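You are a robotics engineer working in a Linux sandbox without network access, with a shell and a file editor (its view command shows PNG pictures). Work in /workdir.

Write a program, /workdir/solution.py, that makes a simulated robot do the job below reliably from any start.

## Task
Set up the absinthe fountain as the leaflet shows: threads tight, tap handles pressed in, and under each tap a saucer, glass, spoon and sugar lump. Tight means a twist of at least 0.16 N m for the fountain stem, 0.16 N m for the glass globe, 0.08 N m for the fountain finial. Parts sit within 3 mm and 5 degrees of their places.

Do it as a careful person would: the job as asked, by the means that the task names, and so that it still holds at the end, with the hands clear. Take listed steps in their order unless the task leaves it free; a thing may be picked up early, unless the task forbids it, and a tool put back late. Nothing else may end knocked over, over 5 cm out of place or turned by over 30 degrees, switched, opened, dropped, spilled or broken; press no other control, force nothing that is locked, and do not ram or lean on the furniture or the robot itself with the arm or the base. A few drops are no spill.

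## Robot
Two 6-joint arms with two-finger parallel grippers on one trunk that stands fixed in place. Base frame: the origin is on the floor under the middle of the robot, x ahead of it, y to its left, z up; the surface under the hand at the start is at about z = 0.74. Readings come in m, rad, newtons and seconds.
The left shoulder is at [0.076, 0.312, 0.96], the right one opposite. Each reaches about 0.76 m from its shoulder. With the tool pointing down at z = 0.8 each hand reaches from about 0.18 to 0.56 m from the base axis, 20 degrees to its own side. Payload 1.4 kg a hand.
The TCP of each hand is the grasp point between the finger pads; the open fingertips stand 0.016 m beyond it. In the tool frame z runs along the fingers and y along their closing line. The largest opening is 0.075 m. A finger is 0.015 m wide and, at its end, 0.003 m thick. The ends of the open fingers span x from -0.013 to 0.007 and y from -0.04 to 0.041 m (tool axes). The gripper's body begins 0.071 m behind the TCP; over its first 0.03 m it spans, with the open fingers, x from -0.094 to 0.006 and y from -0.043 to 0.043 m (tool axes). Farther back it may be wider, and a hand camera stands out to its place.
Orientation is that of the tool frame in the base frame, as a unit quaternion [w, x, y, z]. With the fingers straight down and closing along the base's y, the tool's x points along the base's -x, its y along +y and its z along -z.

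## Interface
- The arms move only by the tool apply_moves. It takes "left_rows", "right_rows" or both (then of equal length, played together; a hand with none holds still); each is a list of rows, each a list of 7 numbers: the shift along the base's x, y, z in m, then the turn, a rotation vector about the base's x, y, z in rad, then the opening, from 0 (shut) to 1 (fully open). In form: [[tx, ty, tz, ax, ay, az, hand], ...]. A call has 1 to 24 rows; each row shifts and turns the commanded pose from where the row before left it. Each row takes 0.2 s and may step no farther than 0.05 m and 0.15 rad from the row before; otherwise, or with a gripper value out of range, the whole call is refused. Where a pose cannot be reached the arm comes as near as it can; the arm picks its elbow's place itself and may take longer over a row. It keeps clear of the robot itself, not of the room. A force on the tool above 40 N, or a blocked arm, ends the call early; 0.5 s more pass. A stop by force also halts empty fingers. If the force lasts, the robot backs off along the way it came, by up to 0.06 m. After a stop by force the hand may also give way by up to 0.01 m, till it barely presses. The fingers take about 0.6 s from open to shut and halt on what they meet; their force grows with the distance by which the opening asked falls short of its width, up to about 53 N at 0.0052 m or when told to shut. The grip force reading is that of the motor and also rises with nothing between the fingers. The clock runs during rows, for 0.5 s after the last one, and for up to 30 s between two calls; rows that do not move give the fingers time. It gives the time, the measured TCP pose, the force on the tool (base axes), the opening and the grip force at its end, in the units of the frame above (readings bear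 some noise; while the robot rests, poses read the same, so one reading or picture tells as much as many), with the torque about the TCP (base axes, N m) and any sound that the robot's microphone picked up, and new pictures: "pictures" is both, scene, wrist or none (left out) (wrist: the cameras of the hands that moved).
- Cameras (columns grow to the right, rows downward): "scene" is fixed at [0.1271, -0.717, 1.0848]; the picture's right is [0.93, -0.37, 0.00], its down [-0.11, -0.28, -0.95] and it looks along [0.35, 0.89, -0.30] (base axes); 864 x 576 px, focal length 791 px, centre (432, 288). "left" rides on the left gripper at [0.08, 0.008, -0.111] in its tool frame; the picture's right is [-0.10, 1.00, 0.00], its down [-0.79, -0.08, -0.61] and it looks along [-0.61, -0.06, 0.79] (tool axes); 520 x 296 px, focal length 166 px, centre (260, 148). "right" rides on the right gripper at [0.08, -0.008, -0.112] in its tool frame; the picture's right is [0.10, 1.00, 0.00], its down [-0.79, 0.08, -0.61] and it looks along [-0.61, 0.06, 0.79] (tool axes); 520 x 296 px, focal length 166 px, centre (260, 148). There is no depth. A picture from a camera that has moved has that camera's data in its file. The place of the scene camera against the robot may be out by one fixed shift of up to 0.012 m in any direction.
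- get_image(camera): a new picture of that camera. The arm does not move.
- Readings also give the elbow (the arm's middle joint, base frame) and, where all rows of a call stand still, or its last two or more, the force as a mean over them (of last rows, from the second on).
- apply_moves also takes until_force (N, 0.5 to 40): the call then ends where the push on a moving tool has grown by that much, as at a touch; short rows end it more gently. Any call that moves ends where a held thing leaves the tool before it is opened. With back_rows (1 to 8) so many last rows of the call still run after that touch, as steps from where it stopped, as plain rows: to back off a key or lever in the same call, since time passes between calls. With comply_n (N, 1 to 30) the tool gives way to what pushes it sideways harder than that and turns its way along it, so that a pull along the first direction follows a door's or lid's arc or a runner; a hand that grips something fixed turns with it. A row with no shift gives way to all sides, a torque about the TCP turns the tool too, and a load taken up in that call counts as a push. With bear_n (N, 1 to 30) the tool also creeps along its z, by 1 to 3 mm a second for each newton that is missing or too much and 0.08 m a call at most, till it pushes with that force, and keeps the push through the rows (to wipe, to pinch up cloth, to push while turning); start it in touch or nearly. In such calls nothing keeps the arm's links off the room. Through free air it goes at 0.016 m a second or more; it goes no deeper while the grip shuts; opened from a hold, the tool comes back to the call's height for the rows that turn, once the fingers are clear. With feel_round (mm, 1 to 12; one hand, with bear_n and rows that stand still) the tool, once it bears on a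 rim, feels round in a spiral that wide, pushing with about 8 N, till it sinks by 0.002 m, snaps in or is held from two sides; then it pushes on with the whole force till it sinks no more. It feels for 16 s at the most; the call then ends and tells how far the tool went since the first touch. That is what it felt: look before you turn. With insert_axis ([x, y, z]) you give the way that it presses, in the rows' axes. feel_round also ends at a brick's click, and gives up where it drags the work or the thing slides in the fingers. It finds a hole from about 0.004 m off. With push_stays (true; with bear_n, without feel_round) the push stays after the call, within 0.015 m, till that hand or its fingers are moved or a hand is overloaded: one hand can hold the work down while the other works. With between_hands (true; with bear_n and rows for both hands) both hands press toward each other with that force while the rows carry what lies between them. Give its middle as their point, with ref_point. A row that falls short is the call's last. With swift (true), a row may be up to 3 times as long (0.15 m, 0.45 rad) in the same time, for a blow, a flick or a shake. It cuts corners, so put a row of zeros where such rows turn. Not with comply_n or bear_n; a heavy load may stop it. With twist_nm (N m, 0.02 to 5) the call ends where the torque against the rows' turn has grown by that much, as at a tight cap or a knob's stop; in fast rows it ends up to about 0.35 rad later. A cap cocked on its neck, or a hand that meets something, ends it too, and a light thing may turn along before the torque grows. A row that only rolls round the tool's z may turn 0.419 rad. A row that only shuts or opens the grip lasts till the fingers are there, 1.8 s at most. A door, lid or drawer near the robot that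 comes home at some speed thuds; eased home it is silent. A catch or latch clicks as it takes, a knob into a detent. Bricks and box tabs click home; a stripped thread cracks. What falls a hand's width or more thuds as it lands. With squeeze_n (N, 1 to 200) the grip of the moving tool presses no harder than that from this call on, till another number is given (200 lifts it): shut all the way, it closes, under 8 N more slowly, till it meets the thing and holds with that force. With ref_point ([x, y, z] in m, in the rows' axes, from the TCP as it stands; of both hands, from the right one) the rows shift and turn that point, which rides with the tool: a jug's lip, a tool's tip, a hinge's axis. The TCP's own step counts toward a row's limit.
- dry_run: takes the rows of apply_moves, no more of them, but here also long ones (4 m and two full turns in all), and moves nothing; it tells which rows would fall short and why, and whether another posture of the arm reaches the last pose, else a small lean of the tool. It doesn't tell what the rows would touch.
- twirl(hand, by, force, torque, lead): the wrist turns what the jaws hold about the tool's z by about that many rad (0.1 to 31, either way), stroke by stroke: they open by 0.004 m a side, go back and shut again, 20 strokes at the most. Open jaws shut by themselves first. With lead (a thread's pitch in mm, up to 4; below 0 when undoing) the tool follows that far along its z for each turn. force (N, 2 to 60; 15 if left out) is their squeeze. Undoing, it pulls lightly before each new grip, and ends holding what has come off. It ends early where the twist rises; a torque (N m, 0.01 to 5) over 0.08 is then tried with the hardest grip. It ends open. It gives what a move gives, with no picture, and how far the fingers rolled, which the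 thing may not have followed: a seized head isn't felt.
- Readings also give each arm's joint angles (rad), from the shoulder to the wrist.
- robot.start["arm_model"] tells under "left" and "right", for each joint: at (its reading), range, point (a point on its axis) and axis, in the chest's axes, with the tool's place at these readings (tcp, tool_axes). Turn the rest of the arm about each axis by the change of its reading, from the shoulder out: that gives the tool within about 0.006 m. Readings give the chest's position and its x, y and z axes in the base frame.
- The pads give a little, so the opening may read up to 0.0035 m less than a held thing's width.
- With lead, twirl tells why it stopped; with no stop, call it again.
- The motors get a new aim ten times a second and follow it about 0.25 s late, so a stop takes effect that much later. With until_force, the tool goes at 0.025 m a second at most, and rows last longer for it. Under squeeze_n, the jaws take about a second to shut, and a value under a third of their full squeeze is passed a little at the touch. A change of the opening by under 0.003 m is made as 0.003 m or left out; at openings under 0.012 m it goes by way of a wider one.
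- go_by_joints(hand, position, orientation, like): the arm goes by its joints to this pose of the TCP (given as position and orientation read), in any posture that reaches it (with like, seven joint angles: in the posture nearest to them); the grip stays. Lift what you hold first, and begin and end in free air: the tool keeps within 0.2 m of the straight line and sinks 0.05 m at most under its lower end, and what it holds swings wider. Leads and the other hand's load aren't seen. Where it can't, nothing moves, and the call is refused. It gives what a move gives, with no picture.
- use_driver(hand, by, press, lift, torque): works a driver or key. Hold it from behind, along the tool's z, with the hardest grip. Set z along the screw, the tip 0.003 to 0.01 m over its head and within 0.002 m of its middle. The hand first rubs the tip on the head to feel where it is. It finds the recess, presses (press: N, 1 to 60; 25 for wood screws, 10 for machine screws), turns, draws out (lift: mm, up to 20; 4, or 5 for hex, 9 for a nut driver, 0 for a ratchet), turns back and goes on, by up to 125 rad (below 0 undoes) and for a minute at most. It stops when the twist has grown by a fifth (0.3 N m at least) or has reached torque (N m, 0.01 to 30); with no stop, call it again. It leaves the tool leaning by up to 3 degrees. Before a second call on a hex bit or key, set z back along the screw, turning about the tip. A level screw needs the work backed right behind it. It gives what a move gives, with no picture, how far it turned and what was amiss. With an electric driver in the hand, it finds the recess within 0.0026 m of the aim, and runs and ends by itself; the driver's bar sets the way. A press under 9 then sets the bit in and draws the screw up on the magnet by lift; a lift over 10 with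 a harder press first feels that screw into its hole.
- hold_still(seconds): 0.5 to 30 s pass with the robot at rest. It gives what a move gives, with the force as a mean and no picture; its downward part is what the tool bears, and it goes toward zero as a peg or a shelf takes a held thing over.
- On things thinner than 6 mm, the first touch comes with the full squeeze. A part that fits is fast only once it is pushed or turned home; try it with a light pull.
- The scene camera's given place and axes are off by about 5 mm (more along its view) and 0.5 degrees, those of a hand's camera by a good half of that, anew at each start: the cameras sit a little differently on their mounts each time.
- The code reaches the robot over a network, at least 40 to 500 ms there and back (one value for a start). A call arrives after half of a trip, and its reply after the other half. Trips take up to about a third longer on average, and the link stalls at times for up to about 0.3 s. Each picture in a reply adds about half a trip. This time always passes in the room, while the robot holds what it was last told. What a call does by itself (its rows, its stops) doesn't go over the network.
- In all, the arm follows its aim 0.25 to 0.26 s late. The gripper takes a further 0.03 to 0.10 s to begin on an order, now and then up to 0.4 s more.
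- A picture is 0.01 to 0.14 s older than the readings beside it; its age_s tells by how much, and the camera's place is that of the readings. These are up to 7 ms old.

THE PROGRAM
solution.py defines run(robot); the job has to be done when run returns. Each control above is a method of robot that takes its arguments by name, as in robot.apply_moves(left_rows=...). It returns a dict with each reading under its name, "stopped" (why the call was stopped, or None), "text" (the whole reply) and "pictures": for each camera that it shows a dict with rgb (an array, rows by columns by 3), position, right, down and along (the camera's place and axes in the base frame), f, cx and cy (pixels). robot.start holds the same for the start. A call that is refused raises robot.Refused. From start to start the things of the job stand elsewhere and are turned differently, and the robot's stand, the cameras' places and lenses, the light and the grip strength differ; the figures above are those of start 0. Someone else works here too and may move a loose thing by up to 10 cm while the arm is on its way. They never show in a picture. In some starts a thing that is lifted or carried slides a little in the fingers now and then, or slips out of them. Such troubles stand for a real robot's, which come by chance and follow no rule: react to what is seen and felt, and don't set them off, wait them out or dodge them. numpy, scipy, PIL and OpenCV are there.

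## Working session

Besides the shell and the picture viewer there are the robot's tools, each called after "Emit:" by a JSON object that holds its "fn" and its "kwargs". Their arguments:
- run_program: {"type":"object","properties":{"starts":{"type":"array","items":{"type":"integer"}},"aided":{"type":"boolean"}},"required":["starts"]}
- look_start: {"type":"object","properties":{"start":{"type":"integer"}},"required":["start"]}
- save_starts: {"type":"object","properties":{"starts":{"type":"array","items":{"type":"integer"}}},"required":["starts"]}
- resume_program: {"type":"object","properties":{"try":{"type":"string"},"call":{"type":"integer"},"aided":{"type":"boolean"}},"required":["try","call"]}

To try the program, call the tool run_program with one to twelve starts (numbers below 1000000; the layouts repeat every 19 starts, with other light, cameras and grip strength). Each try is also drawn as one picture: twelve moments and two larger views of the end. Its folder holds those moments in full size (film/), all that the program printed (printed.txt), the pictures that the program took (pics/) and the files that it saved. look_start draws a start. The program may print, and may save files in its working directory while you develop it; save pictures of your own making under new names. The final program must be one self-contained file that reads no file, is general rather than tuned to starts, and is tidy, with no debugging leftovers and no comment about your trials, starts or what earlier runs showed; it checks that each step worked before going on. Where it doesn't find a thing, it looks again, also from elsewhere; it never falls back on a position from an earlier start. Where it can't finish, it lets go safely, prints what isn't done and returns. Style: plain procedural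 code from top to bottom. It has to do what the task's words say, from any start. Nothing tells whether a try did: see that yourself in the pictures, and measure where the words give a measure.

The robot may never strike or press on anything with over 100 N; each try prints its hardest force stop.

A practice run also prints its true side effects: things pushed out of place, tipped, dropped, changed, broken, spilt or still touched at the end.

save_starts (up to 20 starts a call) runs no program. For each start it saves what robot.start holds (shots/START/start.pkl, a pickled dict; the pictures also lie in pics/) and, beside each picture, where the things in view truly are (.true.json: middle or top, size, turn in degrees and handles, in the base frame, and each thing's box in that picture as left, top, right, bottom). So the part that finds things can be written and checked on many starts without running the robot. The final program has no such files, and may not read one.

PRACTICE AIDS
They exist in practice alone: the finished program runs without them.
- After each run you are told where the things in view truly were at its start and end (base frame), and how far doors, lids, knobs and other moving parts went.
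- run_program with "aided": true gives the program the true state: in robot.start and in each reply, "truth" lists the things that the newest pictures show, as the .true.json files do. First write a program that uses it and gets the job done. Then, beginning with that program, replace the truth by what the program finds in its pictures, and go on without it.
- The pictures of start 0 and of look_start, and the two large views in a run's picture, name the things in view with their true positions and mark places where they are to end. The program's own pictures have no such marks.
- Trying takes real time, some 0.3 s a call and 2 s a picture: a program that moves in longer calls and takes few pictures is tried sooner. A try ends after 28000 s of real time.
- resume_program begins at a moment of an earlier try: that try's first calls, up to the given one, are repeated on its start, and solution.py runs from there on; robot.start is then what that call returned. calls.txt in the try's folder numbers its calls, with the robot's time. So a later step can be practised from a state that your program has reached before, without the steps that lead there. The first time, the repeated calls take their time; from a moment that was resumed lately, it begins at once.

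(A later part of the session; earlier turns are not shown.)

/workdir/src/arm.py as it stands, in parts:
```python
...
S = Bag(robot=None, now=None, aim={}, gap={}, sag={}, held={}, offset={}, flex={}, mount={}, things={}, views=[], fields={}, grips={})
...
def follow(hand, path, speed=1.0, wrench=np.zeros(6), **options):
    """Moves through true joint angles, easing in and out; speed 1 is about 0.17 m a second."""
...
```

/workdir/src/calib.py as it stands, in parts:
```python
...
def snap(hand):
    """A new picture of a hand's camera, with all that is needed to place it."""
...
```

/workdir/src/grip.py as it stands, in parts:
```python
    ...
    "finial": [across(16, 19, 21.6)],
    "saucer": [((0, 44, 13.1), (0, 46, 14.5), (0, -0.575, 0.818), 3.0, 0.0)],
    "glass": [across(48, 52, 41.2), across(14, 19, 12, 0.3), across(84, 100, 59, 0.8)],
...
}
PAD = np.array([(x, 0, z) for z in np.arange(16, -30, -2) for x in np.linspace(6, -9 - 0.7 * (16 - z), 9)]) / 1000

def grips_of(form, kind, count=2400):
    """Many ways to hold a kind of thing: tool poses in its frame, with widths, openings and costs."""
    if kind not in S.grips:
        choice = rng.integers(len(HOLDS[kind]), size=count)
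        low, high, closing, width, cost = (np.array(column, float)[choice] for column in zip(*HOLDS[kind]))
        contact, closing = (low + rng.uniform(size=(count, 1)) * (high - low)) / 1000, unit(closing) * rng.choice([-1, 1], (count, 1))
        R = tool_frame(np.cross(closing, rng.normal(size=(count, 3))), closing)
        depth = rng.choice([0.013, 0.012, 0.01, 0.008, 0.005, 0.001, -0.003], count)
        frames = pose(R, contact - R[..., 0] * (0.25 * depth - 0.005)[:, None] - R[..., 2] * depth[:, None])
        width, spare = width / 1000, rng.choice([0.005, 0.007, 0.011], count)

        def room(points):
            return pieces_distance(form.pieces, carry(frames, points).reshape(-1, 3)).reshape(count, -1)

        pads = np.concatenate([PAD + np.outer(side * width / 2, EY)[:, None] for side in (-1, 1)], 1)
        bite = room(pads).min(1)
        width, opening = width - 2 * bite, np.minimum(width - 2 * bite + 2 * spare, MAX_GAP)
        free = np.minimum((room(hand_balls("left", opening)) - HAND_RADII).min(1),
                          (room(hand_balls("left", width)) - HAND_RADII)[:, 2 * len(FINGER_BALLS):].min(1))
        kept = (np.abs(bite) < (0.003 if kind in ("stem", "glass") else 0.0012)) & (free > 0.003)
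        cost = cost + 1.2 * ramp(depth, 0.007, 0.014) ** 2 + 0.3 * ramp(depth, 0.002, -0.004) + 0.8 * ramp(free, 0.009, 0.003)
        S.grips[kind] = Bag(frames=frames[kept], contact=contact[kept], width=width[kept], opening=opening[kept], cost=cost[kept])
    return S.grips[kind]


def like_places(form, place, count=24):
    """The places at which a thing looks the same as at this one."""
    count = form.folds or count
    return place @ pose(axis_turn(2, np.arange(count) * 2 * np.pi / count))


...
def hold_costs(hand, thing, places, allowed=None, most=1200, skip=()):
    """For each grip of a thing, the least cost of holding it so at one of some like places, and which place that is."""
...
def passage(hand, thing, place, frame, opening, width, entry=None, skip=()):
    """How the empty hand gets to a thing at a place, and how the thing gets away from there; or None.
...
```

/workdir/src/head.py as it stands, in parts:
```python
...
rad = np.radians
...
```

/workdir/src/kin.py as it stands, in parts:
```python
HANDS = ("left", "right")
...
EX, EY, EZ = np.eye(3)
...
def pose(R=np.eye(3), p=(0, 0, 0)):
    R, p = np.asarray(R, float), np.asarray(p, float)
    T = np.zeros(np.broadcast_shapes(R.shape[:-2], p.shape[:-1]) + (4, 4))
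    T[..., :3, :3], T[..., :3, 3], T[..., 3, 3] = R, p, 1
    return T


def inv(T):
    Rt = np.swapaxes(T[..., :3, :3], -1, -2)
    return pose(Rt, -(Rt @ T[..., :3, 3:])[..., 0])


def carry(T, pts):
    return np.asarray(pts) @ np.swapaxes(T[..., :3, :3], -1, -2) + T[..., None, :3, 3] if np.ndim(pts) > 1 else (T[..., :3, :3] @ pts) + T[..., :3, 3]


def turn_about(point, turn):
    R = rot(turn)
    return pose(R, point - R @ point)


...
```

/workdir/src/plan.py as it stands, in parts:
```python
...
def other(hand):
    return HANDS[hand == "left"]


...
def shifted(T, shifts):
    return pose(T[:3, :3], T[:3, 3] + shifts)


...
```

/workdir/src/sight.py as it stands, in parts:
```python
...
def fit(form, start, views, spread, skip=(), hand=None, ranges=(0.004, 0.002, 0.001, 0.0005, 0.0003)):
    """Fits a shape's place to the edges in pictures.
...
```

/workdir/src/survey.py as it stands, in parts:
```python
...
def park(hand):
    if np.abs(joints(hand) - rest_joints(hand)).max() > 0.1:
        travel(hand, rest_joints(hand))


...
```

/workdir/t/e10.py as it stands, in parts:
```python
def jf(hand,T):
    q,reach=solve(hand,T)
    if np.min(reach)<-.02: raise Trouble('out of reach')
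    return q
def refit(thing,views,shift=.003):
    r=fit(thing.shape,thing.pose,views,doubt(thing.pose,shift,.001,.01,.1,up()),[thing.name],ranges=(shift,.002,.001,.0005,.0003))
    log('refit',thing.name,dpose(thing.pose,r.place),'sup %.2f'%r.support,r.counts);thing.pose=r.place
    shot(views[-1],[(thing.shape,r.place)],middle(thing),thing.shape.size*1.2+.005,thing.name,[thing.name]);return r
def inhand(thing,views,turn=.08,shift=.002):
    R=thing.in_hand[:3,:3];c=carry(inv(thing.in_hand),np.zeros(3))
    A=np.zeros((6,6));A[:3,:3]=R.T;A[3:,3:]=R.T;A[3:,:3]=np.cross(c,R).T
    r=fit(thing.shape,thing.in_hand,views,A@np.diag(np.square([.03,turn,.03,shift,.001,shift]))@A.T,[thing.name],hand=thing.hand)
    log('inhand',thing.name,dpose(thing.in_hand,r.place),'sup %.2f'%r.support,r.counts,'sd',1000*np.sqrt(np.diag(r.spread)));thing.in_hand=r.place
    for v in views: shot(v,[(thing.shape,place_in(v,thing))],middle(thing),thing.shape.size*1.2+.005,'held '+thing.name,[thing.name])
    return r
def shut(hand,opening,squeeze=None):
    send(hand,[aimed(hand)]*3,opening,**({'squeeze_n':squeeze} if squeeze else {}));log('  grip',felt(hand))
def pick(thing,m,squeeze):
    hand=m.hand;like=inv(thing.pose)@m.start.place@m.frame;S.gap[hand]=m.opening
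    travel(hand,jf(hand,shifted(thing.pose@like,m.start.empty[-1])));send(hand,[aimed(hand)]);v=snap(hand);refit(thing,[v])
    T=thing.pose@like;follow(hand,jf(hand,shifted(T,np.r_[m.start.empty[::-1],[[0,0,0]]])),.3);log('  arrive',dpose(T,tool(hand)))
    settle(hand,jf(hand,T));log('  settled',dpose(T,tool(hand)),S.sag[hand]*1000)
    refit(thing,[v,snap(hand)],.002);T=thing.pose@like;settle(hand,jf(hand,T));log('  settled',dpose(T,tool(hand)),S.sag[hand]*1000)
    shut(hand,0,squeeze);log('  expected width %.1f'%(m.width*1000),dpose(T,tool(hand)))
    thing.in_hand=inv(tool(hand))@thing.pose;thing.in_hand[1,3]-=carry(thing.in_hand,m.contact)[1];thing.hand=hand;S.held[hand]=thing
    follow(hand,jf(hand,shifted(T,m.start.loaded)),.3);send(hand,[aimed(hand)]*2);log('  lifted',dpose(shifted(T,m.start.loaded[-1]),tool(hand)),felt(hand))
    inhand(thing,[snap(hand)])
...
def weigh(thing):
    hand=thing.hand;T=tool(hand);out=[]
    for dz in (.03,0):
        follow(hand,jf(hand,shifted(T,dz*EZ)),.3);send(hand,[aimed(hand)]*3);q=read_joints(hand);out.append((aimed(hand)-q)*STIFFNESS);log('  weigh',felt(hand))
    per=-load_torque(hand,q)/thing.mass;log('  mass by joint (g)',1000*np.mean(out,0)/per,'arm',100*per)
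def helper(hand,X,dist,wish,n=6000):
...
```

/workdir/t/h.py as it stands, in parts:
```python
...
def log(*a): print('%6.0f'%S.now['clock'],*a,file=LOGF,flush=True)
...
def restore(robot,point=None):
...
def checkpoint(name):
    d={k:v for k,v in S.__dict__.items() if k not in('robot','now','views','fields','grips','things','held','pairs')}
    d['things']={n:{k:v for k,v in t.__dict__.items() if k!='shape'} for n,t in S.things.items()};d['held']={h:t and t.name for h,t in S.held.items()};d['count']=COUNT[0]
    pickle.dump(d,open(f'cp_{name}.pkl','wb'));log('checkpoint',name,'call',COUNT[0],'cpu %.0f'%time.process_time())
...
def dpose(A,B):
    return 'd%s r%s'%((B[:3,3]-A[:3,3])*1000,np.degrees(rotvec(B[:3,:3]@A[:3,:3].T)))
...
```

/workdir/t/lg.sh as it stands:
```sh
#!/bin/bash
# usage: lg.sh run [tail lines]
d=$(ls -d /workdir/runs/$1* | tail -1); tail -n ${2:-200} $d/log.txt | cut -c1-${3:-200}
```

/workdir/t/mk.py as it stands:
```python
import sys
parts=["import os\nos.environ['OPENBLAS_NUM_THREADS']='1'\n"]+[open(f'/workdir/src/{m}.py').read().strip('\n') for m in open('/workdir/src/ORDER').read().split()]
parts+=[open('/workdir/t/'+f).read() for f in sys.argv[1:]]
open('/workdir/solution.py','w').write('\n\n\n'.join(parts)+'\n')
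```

```bash
cd /workdir; t/lg.sh 015 100 | grep -v -e open -e '  grip' | sed 's/  */ /g'
```

```text
 317 stroke ##############################.......................................###
 327 turn 1290 lag 0.4 [-0.6, -1.7, -1.0] 0.03
 336 checkpoint s1 call 151 cpu 2
 340 turn 1303 lag 1.1 [-1.4, 0.4, -0.5] 0.01
 342 turn 1316 lag 1.0 [2.1, -2.0, 0.0] 0.09
 344 turn 1329 lag 1.0 [-1.0, -0.3, 1.5] 0.0
 346 turn 1342 lag 0.9 [0.4, -0.2, 0.3] 0.02
 348 turn 1355 lag 0.6 [-0.6, -0.5, 1.5] 0.05
 350 turn 1368 lag 1.1 [0.6, -0.4, -0.1] 0.01
 351 turn 1381 lag 0.5 [0.2, -2.3, 0.6] 0.05
 353 turn 1394 lag 0.3 [-2.3, -0.7, 1.1] 0.03
 355 turn 1407 lag 0.4 [-0.8, -1.7, 0.0] 0.05
 357 turn 1420 lag 0.3 [-0.9, -1.0, -0.7] 0.11
 366 checkpoint s2 call 165 cpu 2
 370 turn 1433 lag 1.4 [3.8, -2.1, -0.6] 0.24
 372 turn 1446 lag 1.5 [3.7, -1.8, 0.4] 0.34
 374 turn 1459 lag 2.1 [0.4, -1.4, 0.3] 0.41
 376 turn 1472 lag 1.9 [0.9, -3.3, -0.5] 0.53
 378 turn 1485 lag 1.6 [-1.1, -1.8, 0.5] 0.35
 380 turn 1498 lag 1.5 [-3.5, -2.8, 0.7] 0.59
 381 turn 1511 lag 1.3 [-2.8, -0.7, 0.0] 0.31
 383 turn 1524 lag 0.4 [-6.7, -2.7, -1.0] 0.6
 385 turn 1537 lag 0.7 [-2.0, -0.4, 0.4] 0.27
 387 turn 1550 lag 0.5 [-2.1, -1.6, -0.5] 0.46
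 396 checkpoint s3 call 179 cpu 2
 400 turn 1563 lag 1.2 [1.1, -0.9, -0.5] 0.25
 402 turn 1576 lag 2.1 [1.4, -1.6, 0.7] 0.41
 404 turn 1589 lag 2.1 [-2.2, -2.6, 0.4] 0.39
 406 turn 1602 lag 2.4 [-4.7, -3.4, -0.3] 0.65
 408 turn 1615 lag 1.5 [1.1, -3.3, 0.1] 0.48
 410 turn 1628 lag 1.3 [-3.1, -1.5, -0.2] 0.48
 411 turn 1641 lag 1.0 [-2.1, 0.2, -0.1] 0.28
 413 turn 1654 lag 1.0 [-3.9, -1.9, 1.6] 0.51
 415 turn 1667 lag 0.7 [-2.2, -0.4, -0.7] 0.35
 417 turn 1680 lag 0.2 [-2.8, -1.4, 0.0] 0.38
```

```bash
cd /workdir
python3 - <<'E'
g=open('/workdir/src/grip.py').read()
g=g.replace('''rng.choice([0.005, 0.007, 0.011], count)''','''rng.choice(SPARES.get(kind, (5, 7, 11)), count) / 1000''')
g=g.replace('''PAD = np''','''SPARES = {"saucer": (3.3, 4), "guard": (4, 6), "lid": (4, 6)}
PAD = np''')
g=g.replace('''"saucer": [((0, 44, 13.1), (0, 46, 14.5), (0, -0.575, 0.818), 3.0, 0.0)]''','''"saucer": [((0, 46, 14.5), (0, 48, 15.9), (0, -0.575, 0.818), 3.0, 0.0)]''')
g=g.replace("& (free > 0.003)","& (free > (0.001 if kind in SPARES else 0.003))")
open('/workdir/src/grip.py','w').write(g)
E
cat >> t/e10.py <<'E'
def only_pick(thing,hands=HANDS,want=None):
    g=grips_of(thing.shape,thing.kind);best=None
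    for h in hands:
        c,p=hold_costs(h,thing,like_places(thing.shape,thing.pose),most=2500)
        if want: c=c+want(p@g.frames,g)
        for k in np.argsort(c)[:15]:
            if c[k]<np.inf:
                w=passage(h,thing,p[k],g.frames[k],g.opening[k],g.width[k])
                if w and (not best or c[k]+w.cost<best.cost): best=Bag(hand=h,frame=g.frames[k],opening=g.opening[k],width=g.width[k],contact=g.contact[k],start=w,cost=c[k]+w.cost)
    if best:
        T=best.start.place@best.frame;log('=====',thing.name,best.hand,'cost %.1f'%best.cost,best.contact*1000,'pitch %.0f closing tilt %.0f'%(np.degrees(np.arcsin(-T[2,2])),np.degrees(np.arcsin(T[2,1]))),'depth %.0f'%(1000*carry(inv(best.frame),best.contact)[2]))
    return best
def pivot_fit(thing,m,views):
    c=carry(thing.in_hand,m.contact);base=thing.in_hand;out=[]
    for a in range(-100,101,10):
        s=turn_about(c,rad(a)*EY)@base;out.append((fit(thing.shape,s,views,np.diag(np.square([.06]*3+[.004]*3)),[thing.name],hand=thing.hand,ranges=(.004,.002,.001)),a))
    r,a=max(out,key=lambda o:o[0].support*min(1,o[0].counts.sum()/40)-abs(o[1])*.0003);thing.in_hand=r.place;log('pivot',a,'sup %.2f'%r.support,dpose(base,r.place))
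def put_back(thing,m):
    hand=m.hand;T=thing.pose@inv(thing.in_hand);follow(hand,jf(hand,shifted(T,m.start.loaded[::-1])),.3);follow(hand,jf(hand,T),.2)
    S.held[hand]=None;thing.hand=None;follow(hand,jf(hand,T),.2);shut(hand,m.opening);follow(hand,jf(hand,shifted(T,m.start.empty)),.3);refit(thing,[snap(hand)])
E
sed -i "s/log('  mass by joint (g)',1000\*np.mean(out,0)\/per,'arm',100\*per)/log('  mass by joint (g)',(1000*np.mean(out,0)\/(per+1e-9))[1:4])/; s/;log('  arrive',dpose(T,tool(hand)))//; s/;log('  settled',dpose(T,tool(hand)),S.sag\[hand\]\*1000)//g; s/;log('  weigh',felt(hand))/;F.append(S.now[hand+'_mean force'][2])/; s/T=tool(hand);out=\[\]/T=tool(hand);out=[];F=[]/; s/(per+1e-9))\[1:4\])/(per+1e-9))[1:4],F)/; s/;log('  grip',felt(hand))//; s/log('  expected width %.1f'%(m.width\*1000),dpose(T,tool(hand)))/log('  expected width %.1f'%(m.width*1000),felt(hand))/; s/,r.counts,'sd',1000\*np.sqrt(np.diag(r.spread)))/,r.counts)/" t/e10.py
cat > t/x13.py <<'E'
def main(robot):
    restore(robot);park('right')
    for name,squeeze in [('bar',50),('washer',6),('guard',30),('lid',50),('finial',30),('handle 1',40),('saucer 2',30),('glass 2',20),('spoon 1',30),('sugar 1',6),('stem',60),('globe',40)]:
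        t=S.things[name];m=only_pick(t)
        if not m: log('no pick',name);continue
        try:
            park(other(m.hand));pick(t,m,squeeze);weigh(t)
            if name in('stem','globe'):
                v=snap(m.hand);pivot_fit(t,m,[v]);inhand(t,[v]);checkpoint(name)
            put_back(t,m)
        except Trouble as e: log(e);break
E
python3 t/mk.py h.py e10.py x13.py
```

```text
(no output)
```

Emit:
{"fn": "run_program", "kwargs": {"starts": [0]}}

```text
start 0: the program ran to its end; ended at 204 s after 140 calls; force stops 0; side effects: af key0 is still touched; picture: runs/016_start0/film.png
truly, at the start (base frame, m): marble plinth middle [0.481, 0.239, 0.756], turned -88.0 degrees; tap bar middle [0.37, 0.23, 0.777], turned -90.0 degrees; rubber washer middle [0.358, 0.446, 0.757], turned -112.0 degrees; ice guard middle [0.486, -0.133, 0.796], turned -138.0 degrees; fountain lid middle [0.501, -0.024, 0.758], turned -90.0 degrees; bistro saucer middle [0.39, 0.774, 0.75], turned 50.0 degrees; absinthe glass middle [0.652, 0.642, 0.802], turned 125.0 degrees; absinthe spoon middle [0.481, 0.603, 0.753], turned -168.0 degrees; sugar lump middle [0.381, -0.181, 0.752], turned -136.0 degrees; bistro saucer middle [0.534, 0.718, 0.75], turned -86.0 degrees; absinthe glass middle [0.668, 0.755, 0.802], turned 88.0 degrees; absinthe spoon middle [0.498, 0.525, 0.753], turned -168.0 degrees; sugar lump middle [0.363, -0.21, 0.752], turned -106.0 degrees; fountain stem middle [0.629, 0.508, 0.759], turned 24.0 degrees; glass globe middle [0.631, -0.15, 0.797], turned 84.0 degrees; fountain finial middle [0.313, 0.112, 0.751], turned 42.0 degrees
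truly, at the end (base frame, m): marble plinth middle [0.481, 0.239, 0.756], turned -88.0 degrees; tap bar middle [0.371, 0.229, 0.777], turned -91.0 degrees; rubber washer middle [0.359, 0.447, 0.757], turned -112.0 degrees; ice guard middle [0.485, -0.133, 0.796], turned -138.0 degrees; fountain lid middle [0.501, -0.023, 0.758], turned -90.0 degrees; bistro saucer middle [0.39, 0.774, 0.75], turned 50.0 degrees; absinthe glass middle [0.652, 0.642, 0.802], turned 125.0 degrees; absinthe spoon middle [0.481, 0.603, 0.753], turned -168.0 degrees; sugar lump middle [0.381, -0.181, 0.752], turned -136.0 degrees; bistro saucer middle [0.534, 0.718, 0.75], turned -86.0 degrees; absinthe glass middle [0.668, 0.755, 0.802], turned 88.0 degrees; absinthe spoon middle [0.498, 0.525, 0.753], turned -168.0 degrees; sugar lump middle [0.363, -0.21, 0.752], turned -106.0 degrees; fountain stem middle [0.629, 0.508, 0.759], turned 24.0 degrees; glass globe middle [0.631, -0.15, 0.797], turned 84.0 degrees; fountain finial middle [0.318, 0.111, 0.751], turned -48.0 degrees
```

```bash
cd /workdir; t/lg.sh 016 200 | sed 's/  */ /g; s/ r\[[^]]*\] F/ F/; s/ M\[[^]]*\]//' | grep -v refit; grep -c . runs/016*/log.txt; grep refit runs/016*/log.txt | awk 'NR%3==0' | sed 's/  */ /g'
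```

```text
 3 ===== bar right cost 0.3 [ 0. 0. 10.9] pitch 43 closing tilt 1 depth 8
 27 expected width 35.2 F[-0.45, -0.95, 0.29] gap 34.7 grip 53
 30 lifted d[-2.2 -2.9 -9. ] F[0.6, 0.95, -2.2] gap 34.7 grip 53
 30 inhand bar d[-0. -0.2 0.8] r[-0.7 -0.1 -0.3] sup 0.47 [186]
 36 mass by joint (g) [151.4 212.3 189.7] [-1.94, -1.08]
 44 ===== washer left cost 0.5 [0. 0. 1.5] pitch 86 closing tilt 0 depth 8
 68 expected width 31.6 F[-0.49, -0.24, -0.23] gap 31.4 grip 5
 71 lifted d[0.6 0.1 2.1] F[0.09, 0.51, -0.41] gap 31.4 grip 5
 71 inhand washer d[0.1 0.5 0.3] r[-0.1 -1. -0.1] sup 0.69 [98]
 78 mass by joint (g) [ 56.6 59.2 132. ] [-0.59, 0.26]
 85 ===== guard left cost 0.6 [ 0. 0. 106.5] pitch 33 closing tilt -0 depth 5
 100 expected width 13.2 F[-0.27, 0.51, 0.22] gap 12.9 grip 26
 103 lifted d[-0.2 0.3 -6.2] F[0.7, -1.1, -1.01] gap 12.9 grip 26
 103 inhand guard d[-0.2 -0.3 -0.4] r[ 0.1 0.3 -0.3] sup 0.46 [137]
 109 mass by joint (g) [78.3 94.4 18.2] [-0.98, 0.07]
 117 ===== lid right cost 1.1 [ 0. 0. 33.9] pitch 74 closing tilt 1 depth 12
 142 expected width 4.0 F[2.23, 0.97, -0.02] gap 3.4 grip 54
 145 lifted d[-1.5 -0.3 -4.9] F[0.13, 0.46, -1.58] gap 3.4 grip 53
 145 inhand lid d[ 0.4 -1.1 -0.3] r[0.3 0.2 0.1] sup 0.74 [90]
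 151 mass by joint (g) [115.7 153.5 348.2] [-1.65, -0.89]
 159 ===== finial right cost 0.6 [ 0. 0. 16.7] pitch 88 closing tilt 0 depth 12
 174 expected width 21.6 F[0.43, 0.38, 0.32] gap 20.4 grip 26
 177 lifted d[ 0.2 -0.2 -3.8] F[0.81, 1.3, -0.82] gap 20.4 grip 27
 177 inhand finial d[ 0.6 -1. 0.2] r[0.5 1.5 0.2] sup 0.55 [69]
 183 mass by joint (g) [ 27.4 -139.6 -20.3] [-0.43, -0.1]
 191 ===== handle 1 right cost 1.8 [ 0. 0. 26.] pitch 90 closing tilt -0 depth 13
 201 expected width 21.6 F[-0.24, -0.37, 0.44] gap 23.0 grip 36
 204 lifted d[-0.2 -0.4 -0.8] F[2.09, 2.11, -0.01] gap 23.0 grip 35
 204 inhand handle 1 d[ 0. -1. 0.4] r[ 0.4 0.2 -0.4] sup 0.49 [119]
 204 out of reach
47
 44 refit bar d[ 1.9 -0.2 -0.3] r[ 0.2 -0. -0.9] sup 0.54 [174]
 85 refit washer d[0.8 1. 0.3] r[ 0. -0.1 -0. ] sup 0.72 [94]
 117 refit guard d[-0. -0.8 0.3] r[-0.1 -0. -0. ] sup 0.44 [187]
 159 refit lid d[0.1 0. 0.1] r[-0. -0.1 -0.1] sup 0.65 [107]
 191 refit finial d[ 0.4 -0.4 0.1] r[ 0. -0. 0.1] sup 0.18 [89]
```

```bash
cd /workdir; ls src t; wc -l src/*
```

```text
src:
ORDER
arm.py
calib.py
find.py
grip.py
head.py
kin.py
parts.py
plan.py
sight.py
solid.py
survey.py

t:
a.png
an1.py
an2.py
an3.py
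an4.py
an5.py
an6.py
an7.py
b.png
c1.py
c2.py
design.py
dev.py
e10.py
ex1.py
ex2.py
ex3.py
ex4.py
ex5.py
f0.py
f1.py
f2.py
f3.py
found0.pkl
found1.pkl
found10.pkl
found11.pkl
found12.pkl
found13.pkl
found14.pkl
found15.pkl
found16.pkl
found17.pkl
found18.pkl
found2.pkl
found3.pkl
found4.pkl
found5.pkl
found6.pkl
found7.pkl
found8.pkl
found9.pkl
g1.py
g2.py
h.py
h1.py
h2.py
k0.py
k1.py
lg.sh
m0.png
m1.py
m12.png
m18.png
m2.py
m3.py
m4.py
m5.py
m6.png
m6.py
mk.py
mont.py
o1.txt
o2.txt
ov.py
poses0.pkl
sfm.py
tr.py
v1.py
v10.py
v11.py
v2.py
v3.py
v4.py
v5.py
v6.py
v7.py
v8.py
v9.py
x10.py
x11.py
x12.py
x13.py
    1 src/ORDER
  126 src/arm.py
  122 src/calib.py
  251 src/find.py
  171 src/grip.py
   14 src/head.py
  102 src/kin.py
   86 src/parts.py
  192 src/plan.py
  179 src/sight.py
  162 src/solid.py
   44 src/survey.py
 1450 total
```

```bash
cd /workdir; cat src/head.py src/kin.py src/solid.py
```

```text
"""Sets up the absinthe fountain with two arms, guided by the hand cameras."""
from itertools import product
from types import SimpleNamespace as Bag

import cv2
import numpy as np
from scipy import ndimage, sparse
from scipy.spatial import ConvexHull
from scipy.spatial.transform import Rotation

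cv2.setNumThreads(1)
rad = np.radians
norm = np.linalg.norm
rng = np.random.default_rng(0)
HANDS = ("left", "right")
SIDE = {"left": 1.0, "right": -1.0}
JOINTS = [0, 1, 3, 4, 5, 6]
Q_LOW = np.array([-2.583, -1.535, 0.035, -1.535, 0.035, -2.059])
Q_HIGH = np.array([3.019, 2.059, 3.054, 1.535, 3.106, 2.059])
SHOULDER_Z = 0.96
UPPER, FORE_X, FORE_Z, WRIST, PALM, CRANK = 0.264, 0.245, 0.06, 0.074, 0.1663, 0.044
EX, EY, EZ = np.eye(3)


def unit(v):
    v = np.asarray(v, float)
    return v / np.maximum(np.linalg.norm(v, axis=-1, keepdims=True), 1e-12)


def rot(v):
    return Rotation.from_rotvec(v).as_matrix()


def rotvec(R):
    return Rotation.from_matrix(R).as_rotvec()


def pose(R=np.eye(3), p=(0, 0, 0)):
    R, p = np.asarray(R, float), np.asarray(p, float)
    T = np.zeros(np.broadcast_shapes(R.shape[:-2], p.shape[:-1]) + (4, 4))
    T[..., :3, :3], T[..., :3, 3], T[..., 3, 3] = R, p, 1
    return T


def inv(T):
    Rt = np.swapaxes(T[..., :3, :3], -1, -2)
    return pose(Rt, -(Rt @ T[..., :3, 3:])[..., 0])


def carry(T, pts):
    return np.asarray(pts) @ np.swapaxes(T[..., :3, :3], -1, -2) + T[..., None, :3, 3] if np.ndim(pts) > 1 else (T[..., :3, :3] @ pts) + T[..., :3, 3]


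def turn_about(point, turn):
    R = rot(turn)
    return pose(R, point - R @ point)


def axis_turn(k, a):
    c, s = np.cos(a), np.sin(a)
    R = np.zeros(np.shape(a) + (3, 3))
    i, j = (k + 1) % 3, (k + 2) % 3
    R[..., k, k], R[..., i, i], R[..., j, j], R[..., i, j], R[..., j, i] = 1, c, c, -s, s
    return R


def links(hand, q):
    """Frames of the turret, upper arm, forearm, wrist, wrist yaw and tool for joint angles q."""
    q, s = np.asarray(q, float), SIDE[hand]
    A = pose(axis_turn(2, -s * q[..., 0]), (0.06, 0.3 * s, SHOULDER_Z))
    B = A @ pose(axis_turn(1, q[..., 1]), (0.02, 0, 0))
    C = B @ pose(axis_turn(1, q[..., 2] - np.pi / 2), (0, 0, UPPER))
    D = C @ pose(axis_turn(1, q[..., 3]), (FORE_X, 0, FORE_Z))
    E = D @ pose(axis_turn(2, s * (q[..., 4] - np.pi / 2)), (WRIST, 0, 0))
    F = E @ pose(axis_turn(0, -s * q[..., 5])) @ pose([[0, 0, 1], [0, 1, 0], [-1, 0, 0]], (PALM, 0, -CRANK))
    return A, B, C, D, E, F


def fk(hand, q):
    return links(hand, q)[5]


def ik(hand, T):
    """Joint angles for tool poses, and by how much (rad) they stay inside the limits."""
    s = SIDE[hand]
    x, z = T[..., :3, 0], T[..., :3, 2]
    w = T[..., :3, 3] - PALM * z - CRANK * x - (0.06, 0.3 * s, SHOULDER_Z)
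    yaw = np.arctan2(w[..., 1], w[..., 0])
    c, n = np.cos(yaw), np.sin(yaw)
    zr, zl = c * z[..., 0] + n * z[..., 1], c * z[..., 1] - n * z[..., 0]
    swing, pitch = np.arcsin(np.clip(zl, -1, 1)), np.arctan2(-z[..., 2], zr)
    pitch = np.where(pitch < -2.0, pitch + 2 * np.pi, pitch)
    r = np.hypot(w[..., 0], w[..., 1]) - 0.02 - WRIST * np.cos(pitch)
    h = w[..., 2] + WRIST * np.sin(pitch)
    fore = np.hypot(FORE_X, FORE_Z)
    bend = (r * r + h * h - UPPER ** 2 - fore ** 2) / (2 * UPPER * fore)
    elbow = np.arccos(np.clip(bend, -1, 1))
    q2 = np.arctan2(r, h) - np.arctan2(fore * np.sin(elbow), UPPER + fore * np.cos(elbow))
    q3 = elbow + np.arctan2(FORE_Z, FORE_X)
    E = axis_turn(2, yaw) @ axis_turn(1, pitch) @ axis_turn(2, swing)
    local = (np.swapaxes(E, -1, -2) @ x[..., None])[..., 0]
    roll = np.arctan2(local[..., 1], -local[..., 2])
    q = np.stack([-s * yaw, q2, q3, pitch - q2 - q3 + np.pi / 2, np.pi / 2 + s * swing, -s * roll], -1)
    room = np.minimum(q - Q_LOW, Q_HIGH - q).min(-1)
    return q, np.minimum(room, np.where(bend < 1, elbow, (1 - bend) * 10))


def tool_frame(z, y):
    z = unit(z)
    x = unit(np.cross(y, z))
    return np.stack([x, np.cross(z, x), np.broadcast_to(z, x.shape)], -1)


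def aim(azimuth, pitch, roll=0.0):
    """Tool orientation pointing along an azimuth, pitched below the level; roll 0 has the camera underneath."""
    return axis_turn(2, azimuth) @ axis_turn(1, np.asarray(pitch) + np.pi / 2) @ axis_turn(2, roll)
STRIDES = np.linspace(0, 1, 20)[1:] ** 1.5


def at(x=0, y=0, z=0, turn=(0, 0, 0)):
    """A pose from mm and a rotation vector in degrees."""
    return pose(rot(rad(turn)), np.array([x, y, z]) / 1000)


def lathe(profile, material, place=np.eye(4), solid=True, inside_from=99):
    """A solid of revolution from its outline, given as (radius, height) in mm, counterclockwise.

    Its links are pairs of surface points with their normals; a contour crosses those that turn away from the eye.
    The stretches of the outline from inside_from on show no contour.
    """
    outline = np.array(profile, float) / 1000
    ends = np.roll(outline, -1, 0)
    low, top, cell = np.array([0, outline[:, 1].min() - 0.006]), outline.max(0), 0.0004
    grid = np.stack(np.meshgrid(*[np.arange(a, b + 0.006, cell) for a, b in zip(low, top)], indexing="ij"), -1)
    distance, inside = np.full(grid.shape[:2], np.inf), np.zeros(grid.shape[:2], bool)
    spacing = np.clip(top[0] / 9, 0.0012, 0.0035)
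    normals = unit(ends - outline)[:, ::-1] * (1, -1)
    rings = []
    for k, (a, b) in enumerate(zip(outline, ends)):
        if a[1] != b[1]:
            inside ^= ((a[1] > grid[..., 1]) != (b[1] > grid[..., 1])) & (
                grid[..., 0] < a[0] + (grid[..., 1] - a[1]) * (b[0] - a[0]) / (b[1] - a[1]))
        if a[0] + b[0] > 0:
            along = np.clip((grid - a) @ (b - a) / ((b - a) @ (b - a)), 0, 1)
            distance = np.minimum(distance, norm(grid - a - along[..., None] * (b - a), axis=-1))
            first, last = [unit(normals[k] + n * (n @ normals[k] > 0.8)) for n in (normals[k - 1], normals[(k + 1) % len(normals)])]
            if k < inside_from:
                rings.append(np.linspace(np.r_[a, first], np.r_[b, last], int(norm(b - a) / spacing) + 2))
    rings = np.concatenate(rings + [rings[0][:1]] * int(outline[:, 0].min() > 0 and inside_from > len(outline)))
    turn = np.linspace(0, 2 * np.pi, int(2 * np.pi * top[0] / spacing) + 7)
    c, s = np.cos(turn)[:, None], np.sin(turn)[:, None]
    r, z, nr, nz = rings.T
    mesh = np.stack([r * c, r * s, z + 0 * c, nr * c, nr * s, nz + 0 * c], -1)
    links = np.concatenate([np.concatenate([mesh[1:, :-1], mesh[1:, 1:]], -1).reshape(-1, 12),
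                            np.concatenate([mesh[:-1], mesh[1:]], -1).reshape(-1, 12)])
    links = links[(norm(links[:, :6] - links[:, 6:], axis=1) > 1e-6) & (norm(links[:, :2], axis=1) > 1e-4)]
    return Bag(planes=None, place=place, material=material, solid=solid, links=links, skin=mesh[1:].reshape(-1, 6),
               table=np.float32(np.where(inside, -distance, distance)), low=low, cell=cell,
               box=np.array([[-top[0], -top[0], outline[:, 1].min()], [top[0], top[0], top[1]]]))


def hull(corners, material, place=np.eye(4), solid=True):
    """A convex solid from its corners in mm."""
    corners = np.array(corners, float) / 1000
    body = ConvexHull(corners)
    spacing = np.clip(np.ptp(corners, axis=0).max() / 60, 0.0015, 0.02)
    links, skin = [], []
    for k, (face, neighbours) in enumerate(zip(body.simplices, body.neighbors)):
        normal = body.equations[k, :3]
        for corner, neighbour in enumerate(neighbours):
            a, b = corners[np.delete(face, corner)]
            if neighbour > k and normal @ body.equations[neighbour, :3] < 0.9999:
                count = int(norm(b - a) / spacing) + 1
                links += [np.r_[p, normal, p, body.equations[neighbour, :3]] for p in a + np.outer(np.arange(count) + 0.5, b - a) / count]
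        count = int(norm(np.cross(*(corners[face[1:]] - corners[face[0]]))) / (3 * spacing) ** 2) + 1
        skin.append(np.c_[rng.dirichlet(np.ones(3), count) @ corners[face], np.tile(normal, (count, 1))])
    links = np.array(links)
    return Bag(planes=np.unique(body.equations.round(6), axis=0), place=place, material=material, solid=solid, links=links,
               skin=np.concatenate(skin + [np.c_[links[:, :3], unit(links[:, 3:6] + links[:, 9:])]]),
               box=np.array([corners.min(0), corners.max(0)]))


def slab(outline, bottom, top, material, place=np.eye(4)):
    return hull([(x, y, z) for x, y in outline for z in (bottom, top)], material, place)


def block(low, high, material, place=np.eye(4)):
    return slab([(x, y) for x in (low[0], high[0]) for y in (low[1], high[1])], low[2], high[2], material, place)


def rod(radius, bottom, top, material, place=np.eye(4), solid=True):
    return lathe([(0, bottom), (radius, bottom), (radius, top), (0, top)], material, place, solid)


def piece_distance(piece, p):
    if piece.planes is not None:
        outside = np.sqrt(np.maximum(np.maximum(piece.box[0] - p, p - piece.box[1]), 0) ** 2 @ np.ones(3))
        inside = (piece.planes[:, :3] @ p.T + piece.planes[:, 3:]).max(0)
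        return np.where(outside > 0, np.maximum(outside, inside), inside)
    r, z = np.sqrt(p[:, 0] ** 2 + p[:, 1] ** 2) / piece.cell, (p[:, 2] - piece.low[1]) / piece.cell
    i, j = np.minimum(r, len(piece.table) - 1), np.clip(z, 0, piece.table.shape[1] - 1)
    near, beyond = piece.table[(i + 0.5).astype(int), (j + 0.5).astype(int)], np.sqrt((r - i) ** 2 + (z - j) ** 2) * piece.cell
    return np.where(beyond > 0, np.sqrt(beyond * (beyond + 0.012) + near ** 2), near)


def pieces_distance(pieces, points):
    return np.min([piece_distance(p, (points - p.place[:3, 3]) @ p.place[:3, :3]) for p in pieces if p.solid] + [np.ones(len(points))], 0)


def thinned(points, spacing):
    """Indices that keep one of the points in each cell of a grid."""
    cells = np.floor(points / spacing).astype(np.int64)
    return np.unique(cells @ 10007 ** np.arange(points.shape[1]), return_index=True)[1]


def shape(*pieces, **traits):
    """Joins pieces; what lies buried in another piece is left out of the links and the skin."""
    links, skins, materials, paints = [], [], [], []
    for piece in pieces:
        R, rest = piece.place[:3, :3], [p for p in pieces if p is not piece]
        alike = [p for p in rest if p.material == piece.material]
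        own = (piece.links.reshape(-1, 3) @ R.T).reshape(-1, 4, 3) + np.outer((1, 0, 1, 0), piece.place[:3, 3])
        lean = 0.0005 * (own[:, 1] - own[:, 3])
        kept = (pieces_distance(rest, own[:, 0]) > -0.0004) & (
            np.minimum(pieces_distance(alike, own[:, 0] + lean), pieces_distance(alike, own[:, 0] - lean)) > -0.0002)
        links.append(own[kept])
        materials += [piece.material] * kept.sum()
        skin = np.c_[carry(piece.place, piece.skin[:, :3]), piece.skin[:, 3:] @ R.T]
        skins.append(skin[(pieces_distance(rest, skin[:, :3] + 0.001 * skin[:, 3:]) > 0) & piece.solid])
        paints += [piece.material] * len(skins[-1])
    links, skin = np.concatenate(links), np.concatenate(skins)
    box = np.array([f(np.r_[links[:, 0], skin[:, :3]], 0) for f in (np.min, np.max)])
    size = norm(box[1] - box[0]) / 2
    few = thinned(skin[:, :3], np.clip(size / 9, 0.003, 0.008))
    crease = (norm(links[:, 0] - links[:, 2], axis=1) < 1e-6) & ((links[:, 1] * links[:, 3]).sum(1) < 0.85)
    tangents = np.concatenate([links[:, 1::2], -(links[:, ::2] * links[:, 1::2]).sum(2, keepdims=True)], 2)
    return Bag(pieces=pieces, links=np.float32(links), tangents=np.float32(tangents.transpose(1, 2, 0)).copy(), crease=crease, materials=np.array(materials), skin=skin[few, :3],
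               normals=skin[few, 3:], paints=np.array(paints)[few], centre=box.mean(0), size=size,
               corners=np.stack(np.meshgrid(*box.T), -1).reshape(-1, 3), **traits)


def opaque(form, place, slack=0.0004):
    """The pieces of a shape that can hide something, each with its place and by how much it counts as thinner."""
    return [(piece, place @ piece.place, slack) for piece in form.pieces if piece.solid and piece.material != GLASS]


def blocked(screens, points, eye):
    """Which of the points some opaque pieces hide from the eye."""
    result = np.zeros(len(points), bool)
    for piece, frame, slack in screens:
        p, way = ((points - frame[:3, 3]) @ frame[:3, :3]).T, ((eye - points) @ frame[:3, :3]).T + 1e-12
        if piece.planes is None:
            a, b = (piece.box[0, :, None] + slack - p) / way, (piece.box[1, :, None] - slack - p) / way
            enter, leave = np.minimum(a, b).max(0, initial=0), np.maximum(a, b).min(0, initial=1)
        else:
            slope = piece.planes[:, :3] @ way
            cuts = -(piece.planes[:, :3] @ p + piece.planes[:, 3:] + slack) / slope
            enter, leave = np.where(slope < 0, cuts, 0).max(0, initial=0), np.where(slope >= 0, cuts, 1).min(0, initial=1)
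        hit = np.nonzero((enter < leave) & ~result)[0]
        if piece.planes is None and len(hit):
            steps = enter[hit, None] + (leave - enter)[hit, None] * STRIDES
            inner = piece_distance(piece, (p[:, hit, None] + steps * way[:, hit, None]).reshape(3, -1).T)
            hit = hit[inner.reshape(steps.shape).min(1) < -slack]
        result[hit] = True
    return result


def contour(form, place, eye):
    """Points on the edges that an eye sees of a shape: their outward normals, materials, and which are on an outline."""
    local = (eye - place[:3, 3]) @ place[:3, :3]
    a, b = np.float32([*local, 1]) @ form.tangents
    outline = (a > 0) != (b > 0)
    found = np.nonzero(outline | form.crease & ((a > 0) | (form.materials == GLASS)))[0]
    (p, n, q, m), a, b, outline = form.links[found].transpose(1, 0, 2), a[found], b[found], outline[found]
    share = np.where(outline, a / np.where(outline, a - b, 1), 0)[:, None]
    points = p + share * (q - p)
    normals = np.where(outline[:, None], n + share * (m - n), np.cross(np.cross(n, m), local - points))
    return carry(place, points), unit(normals) @ place[:3, :3].T, form.materials[found], outline
```

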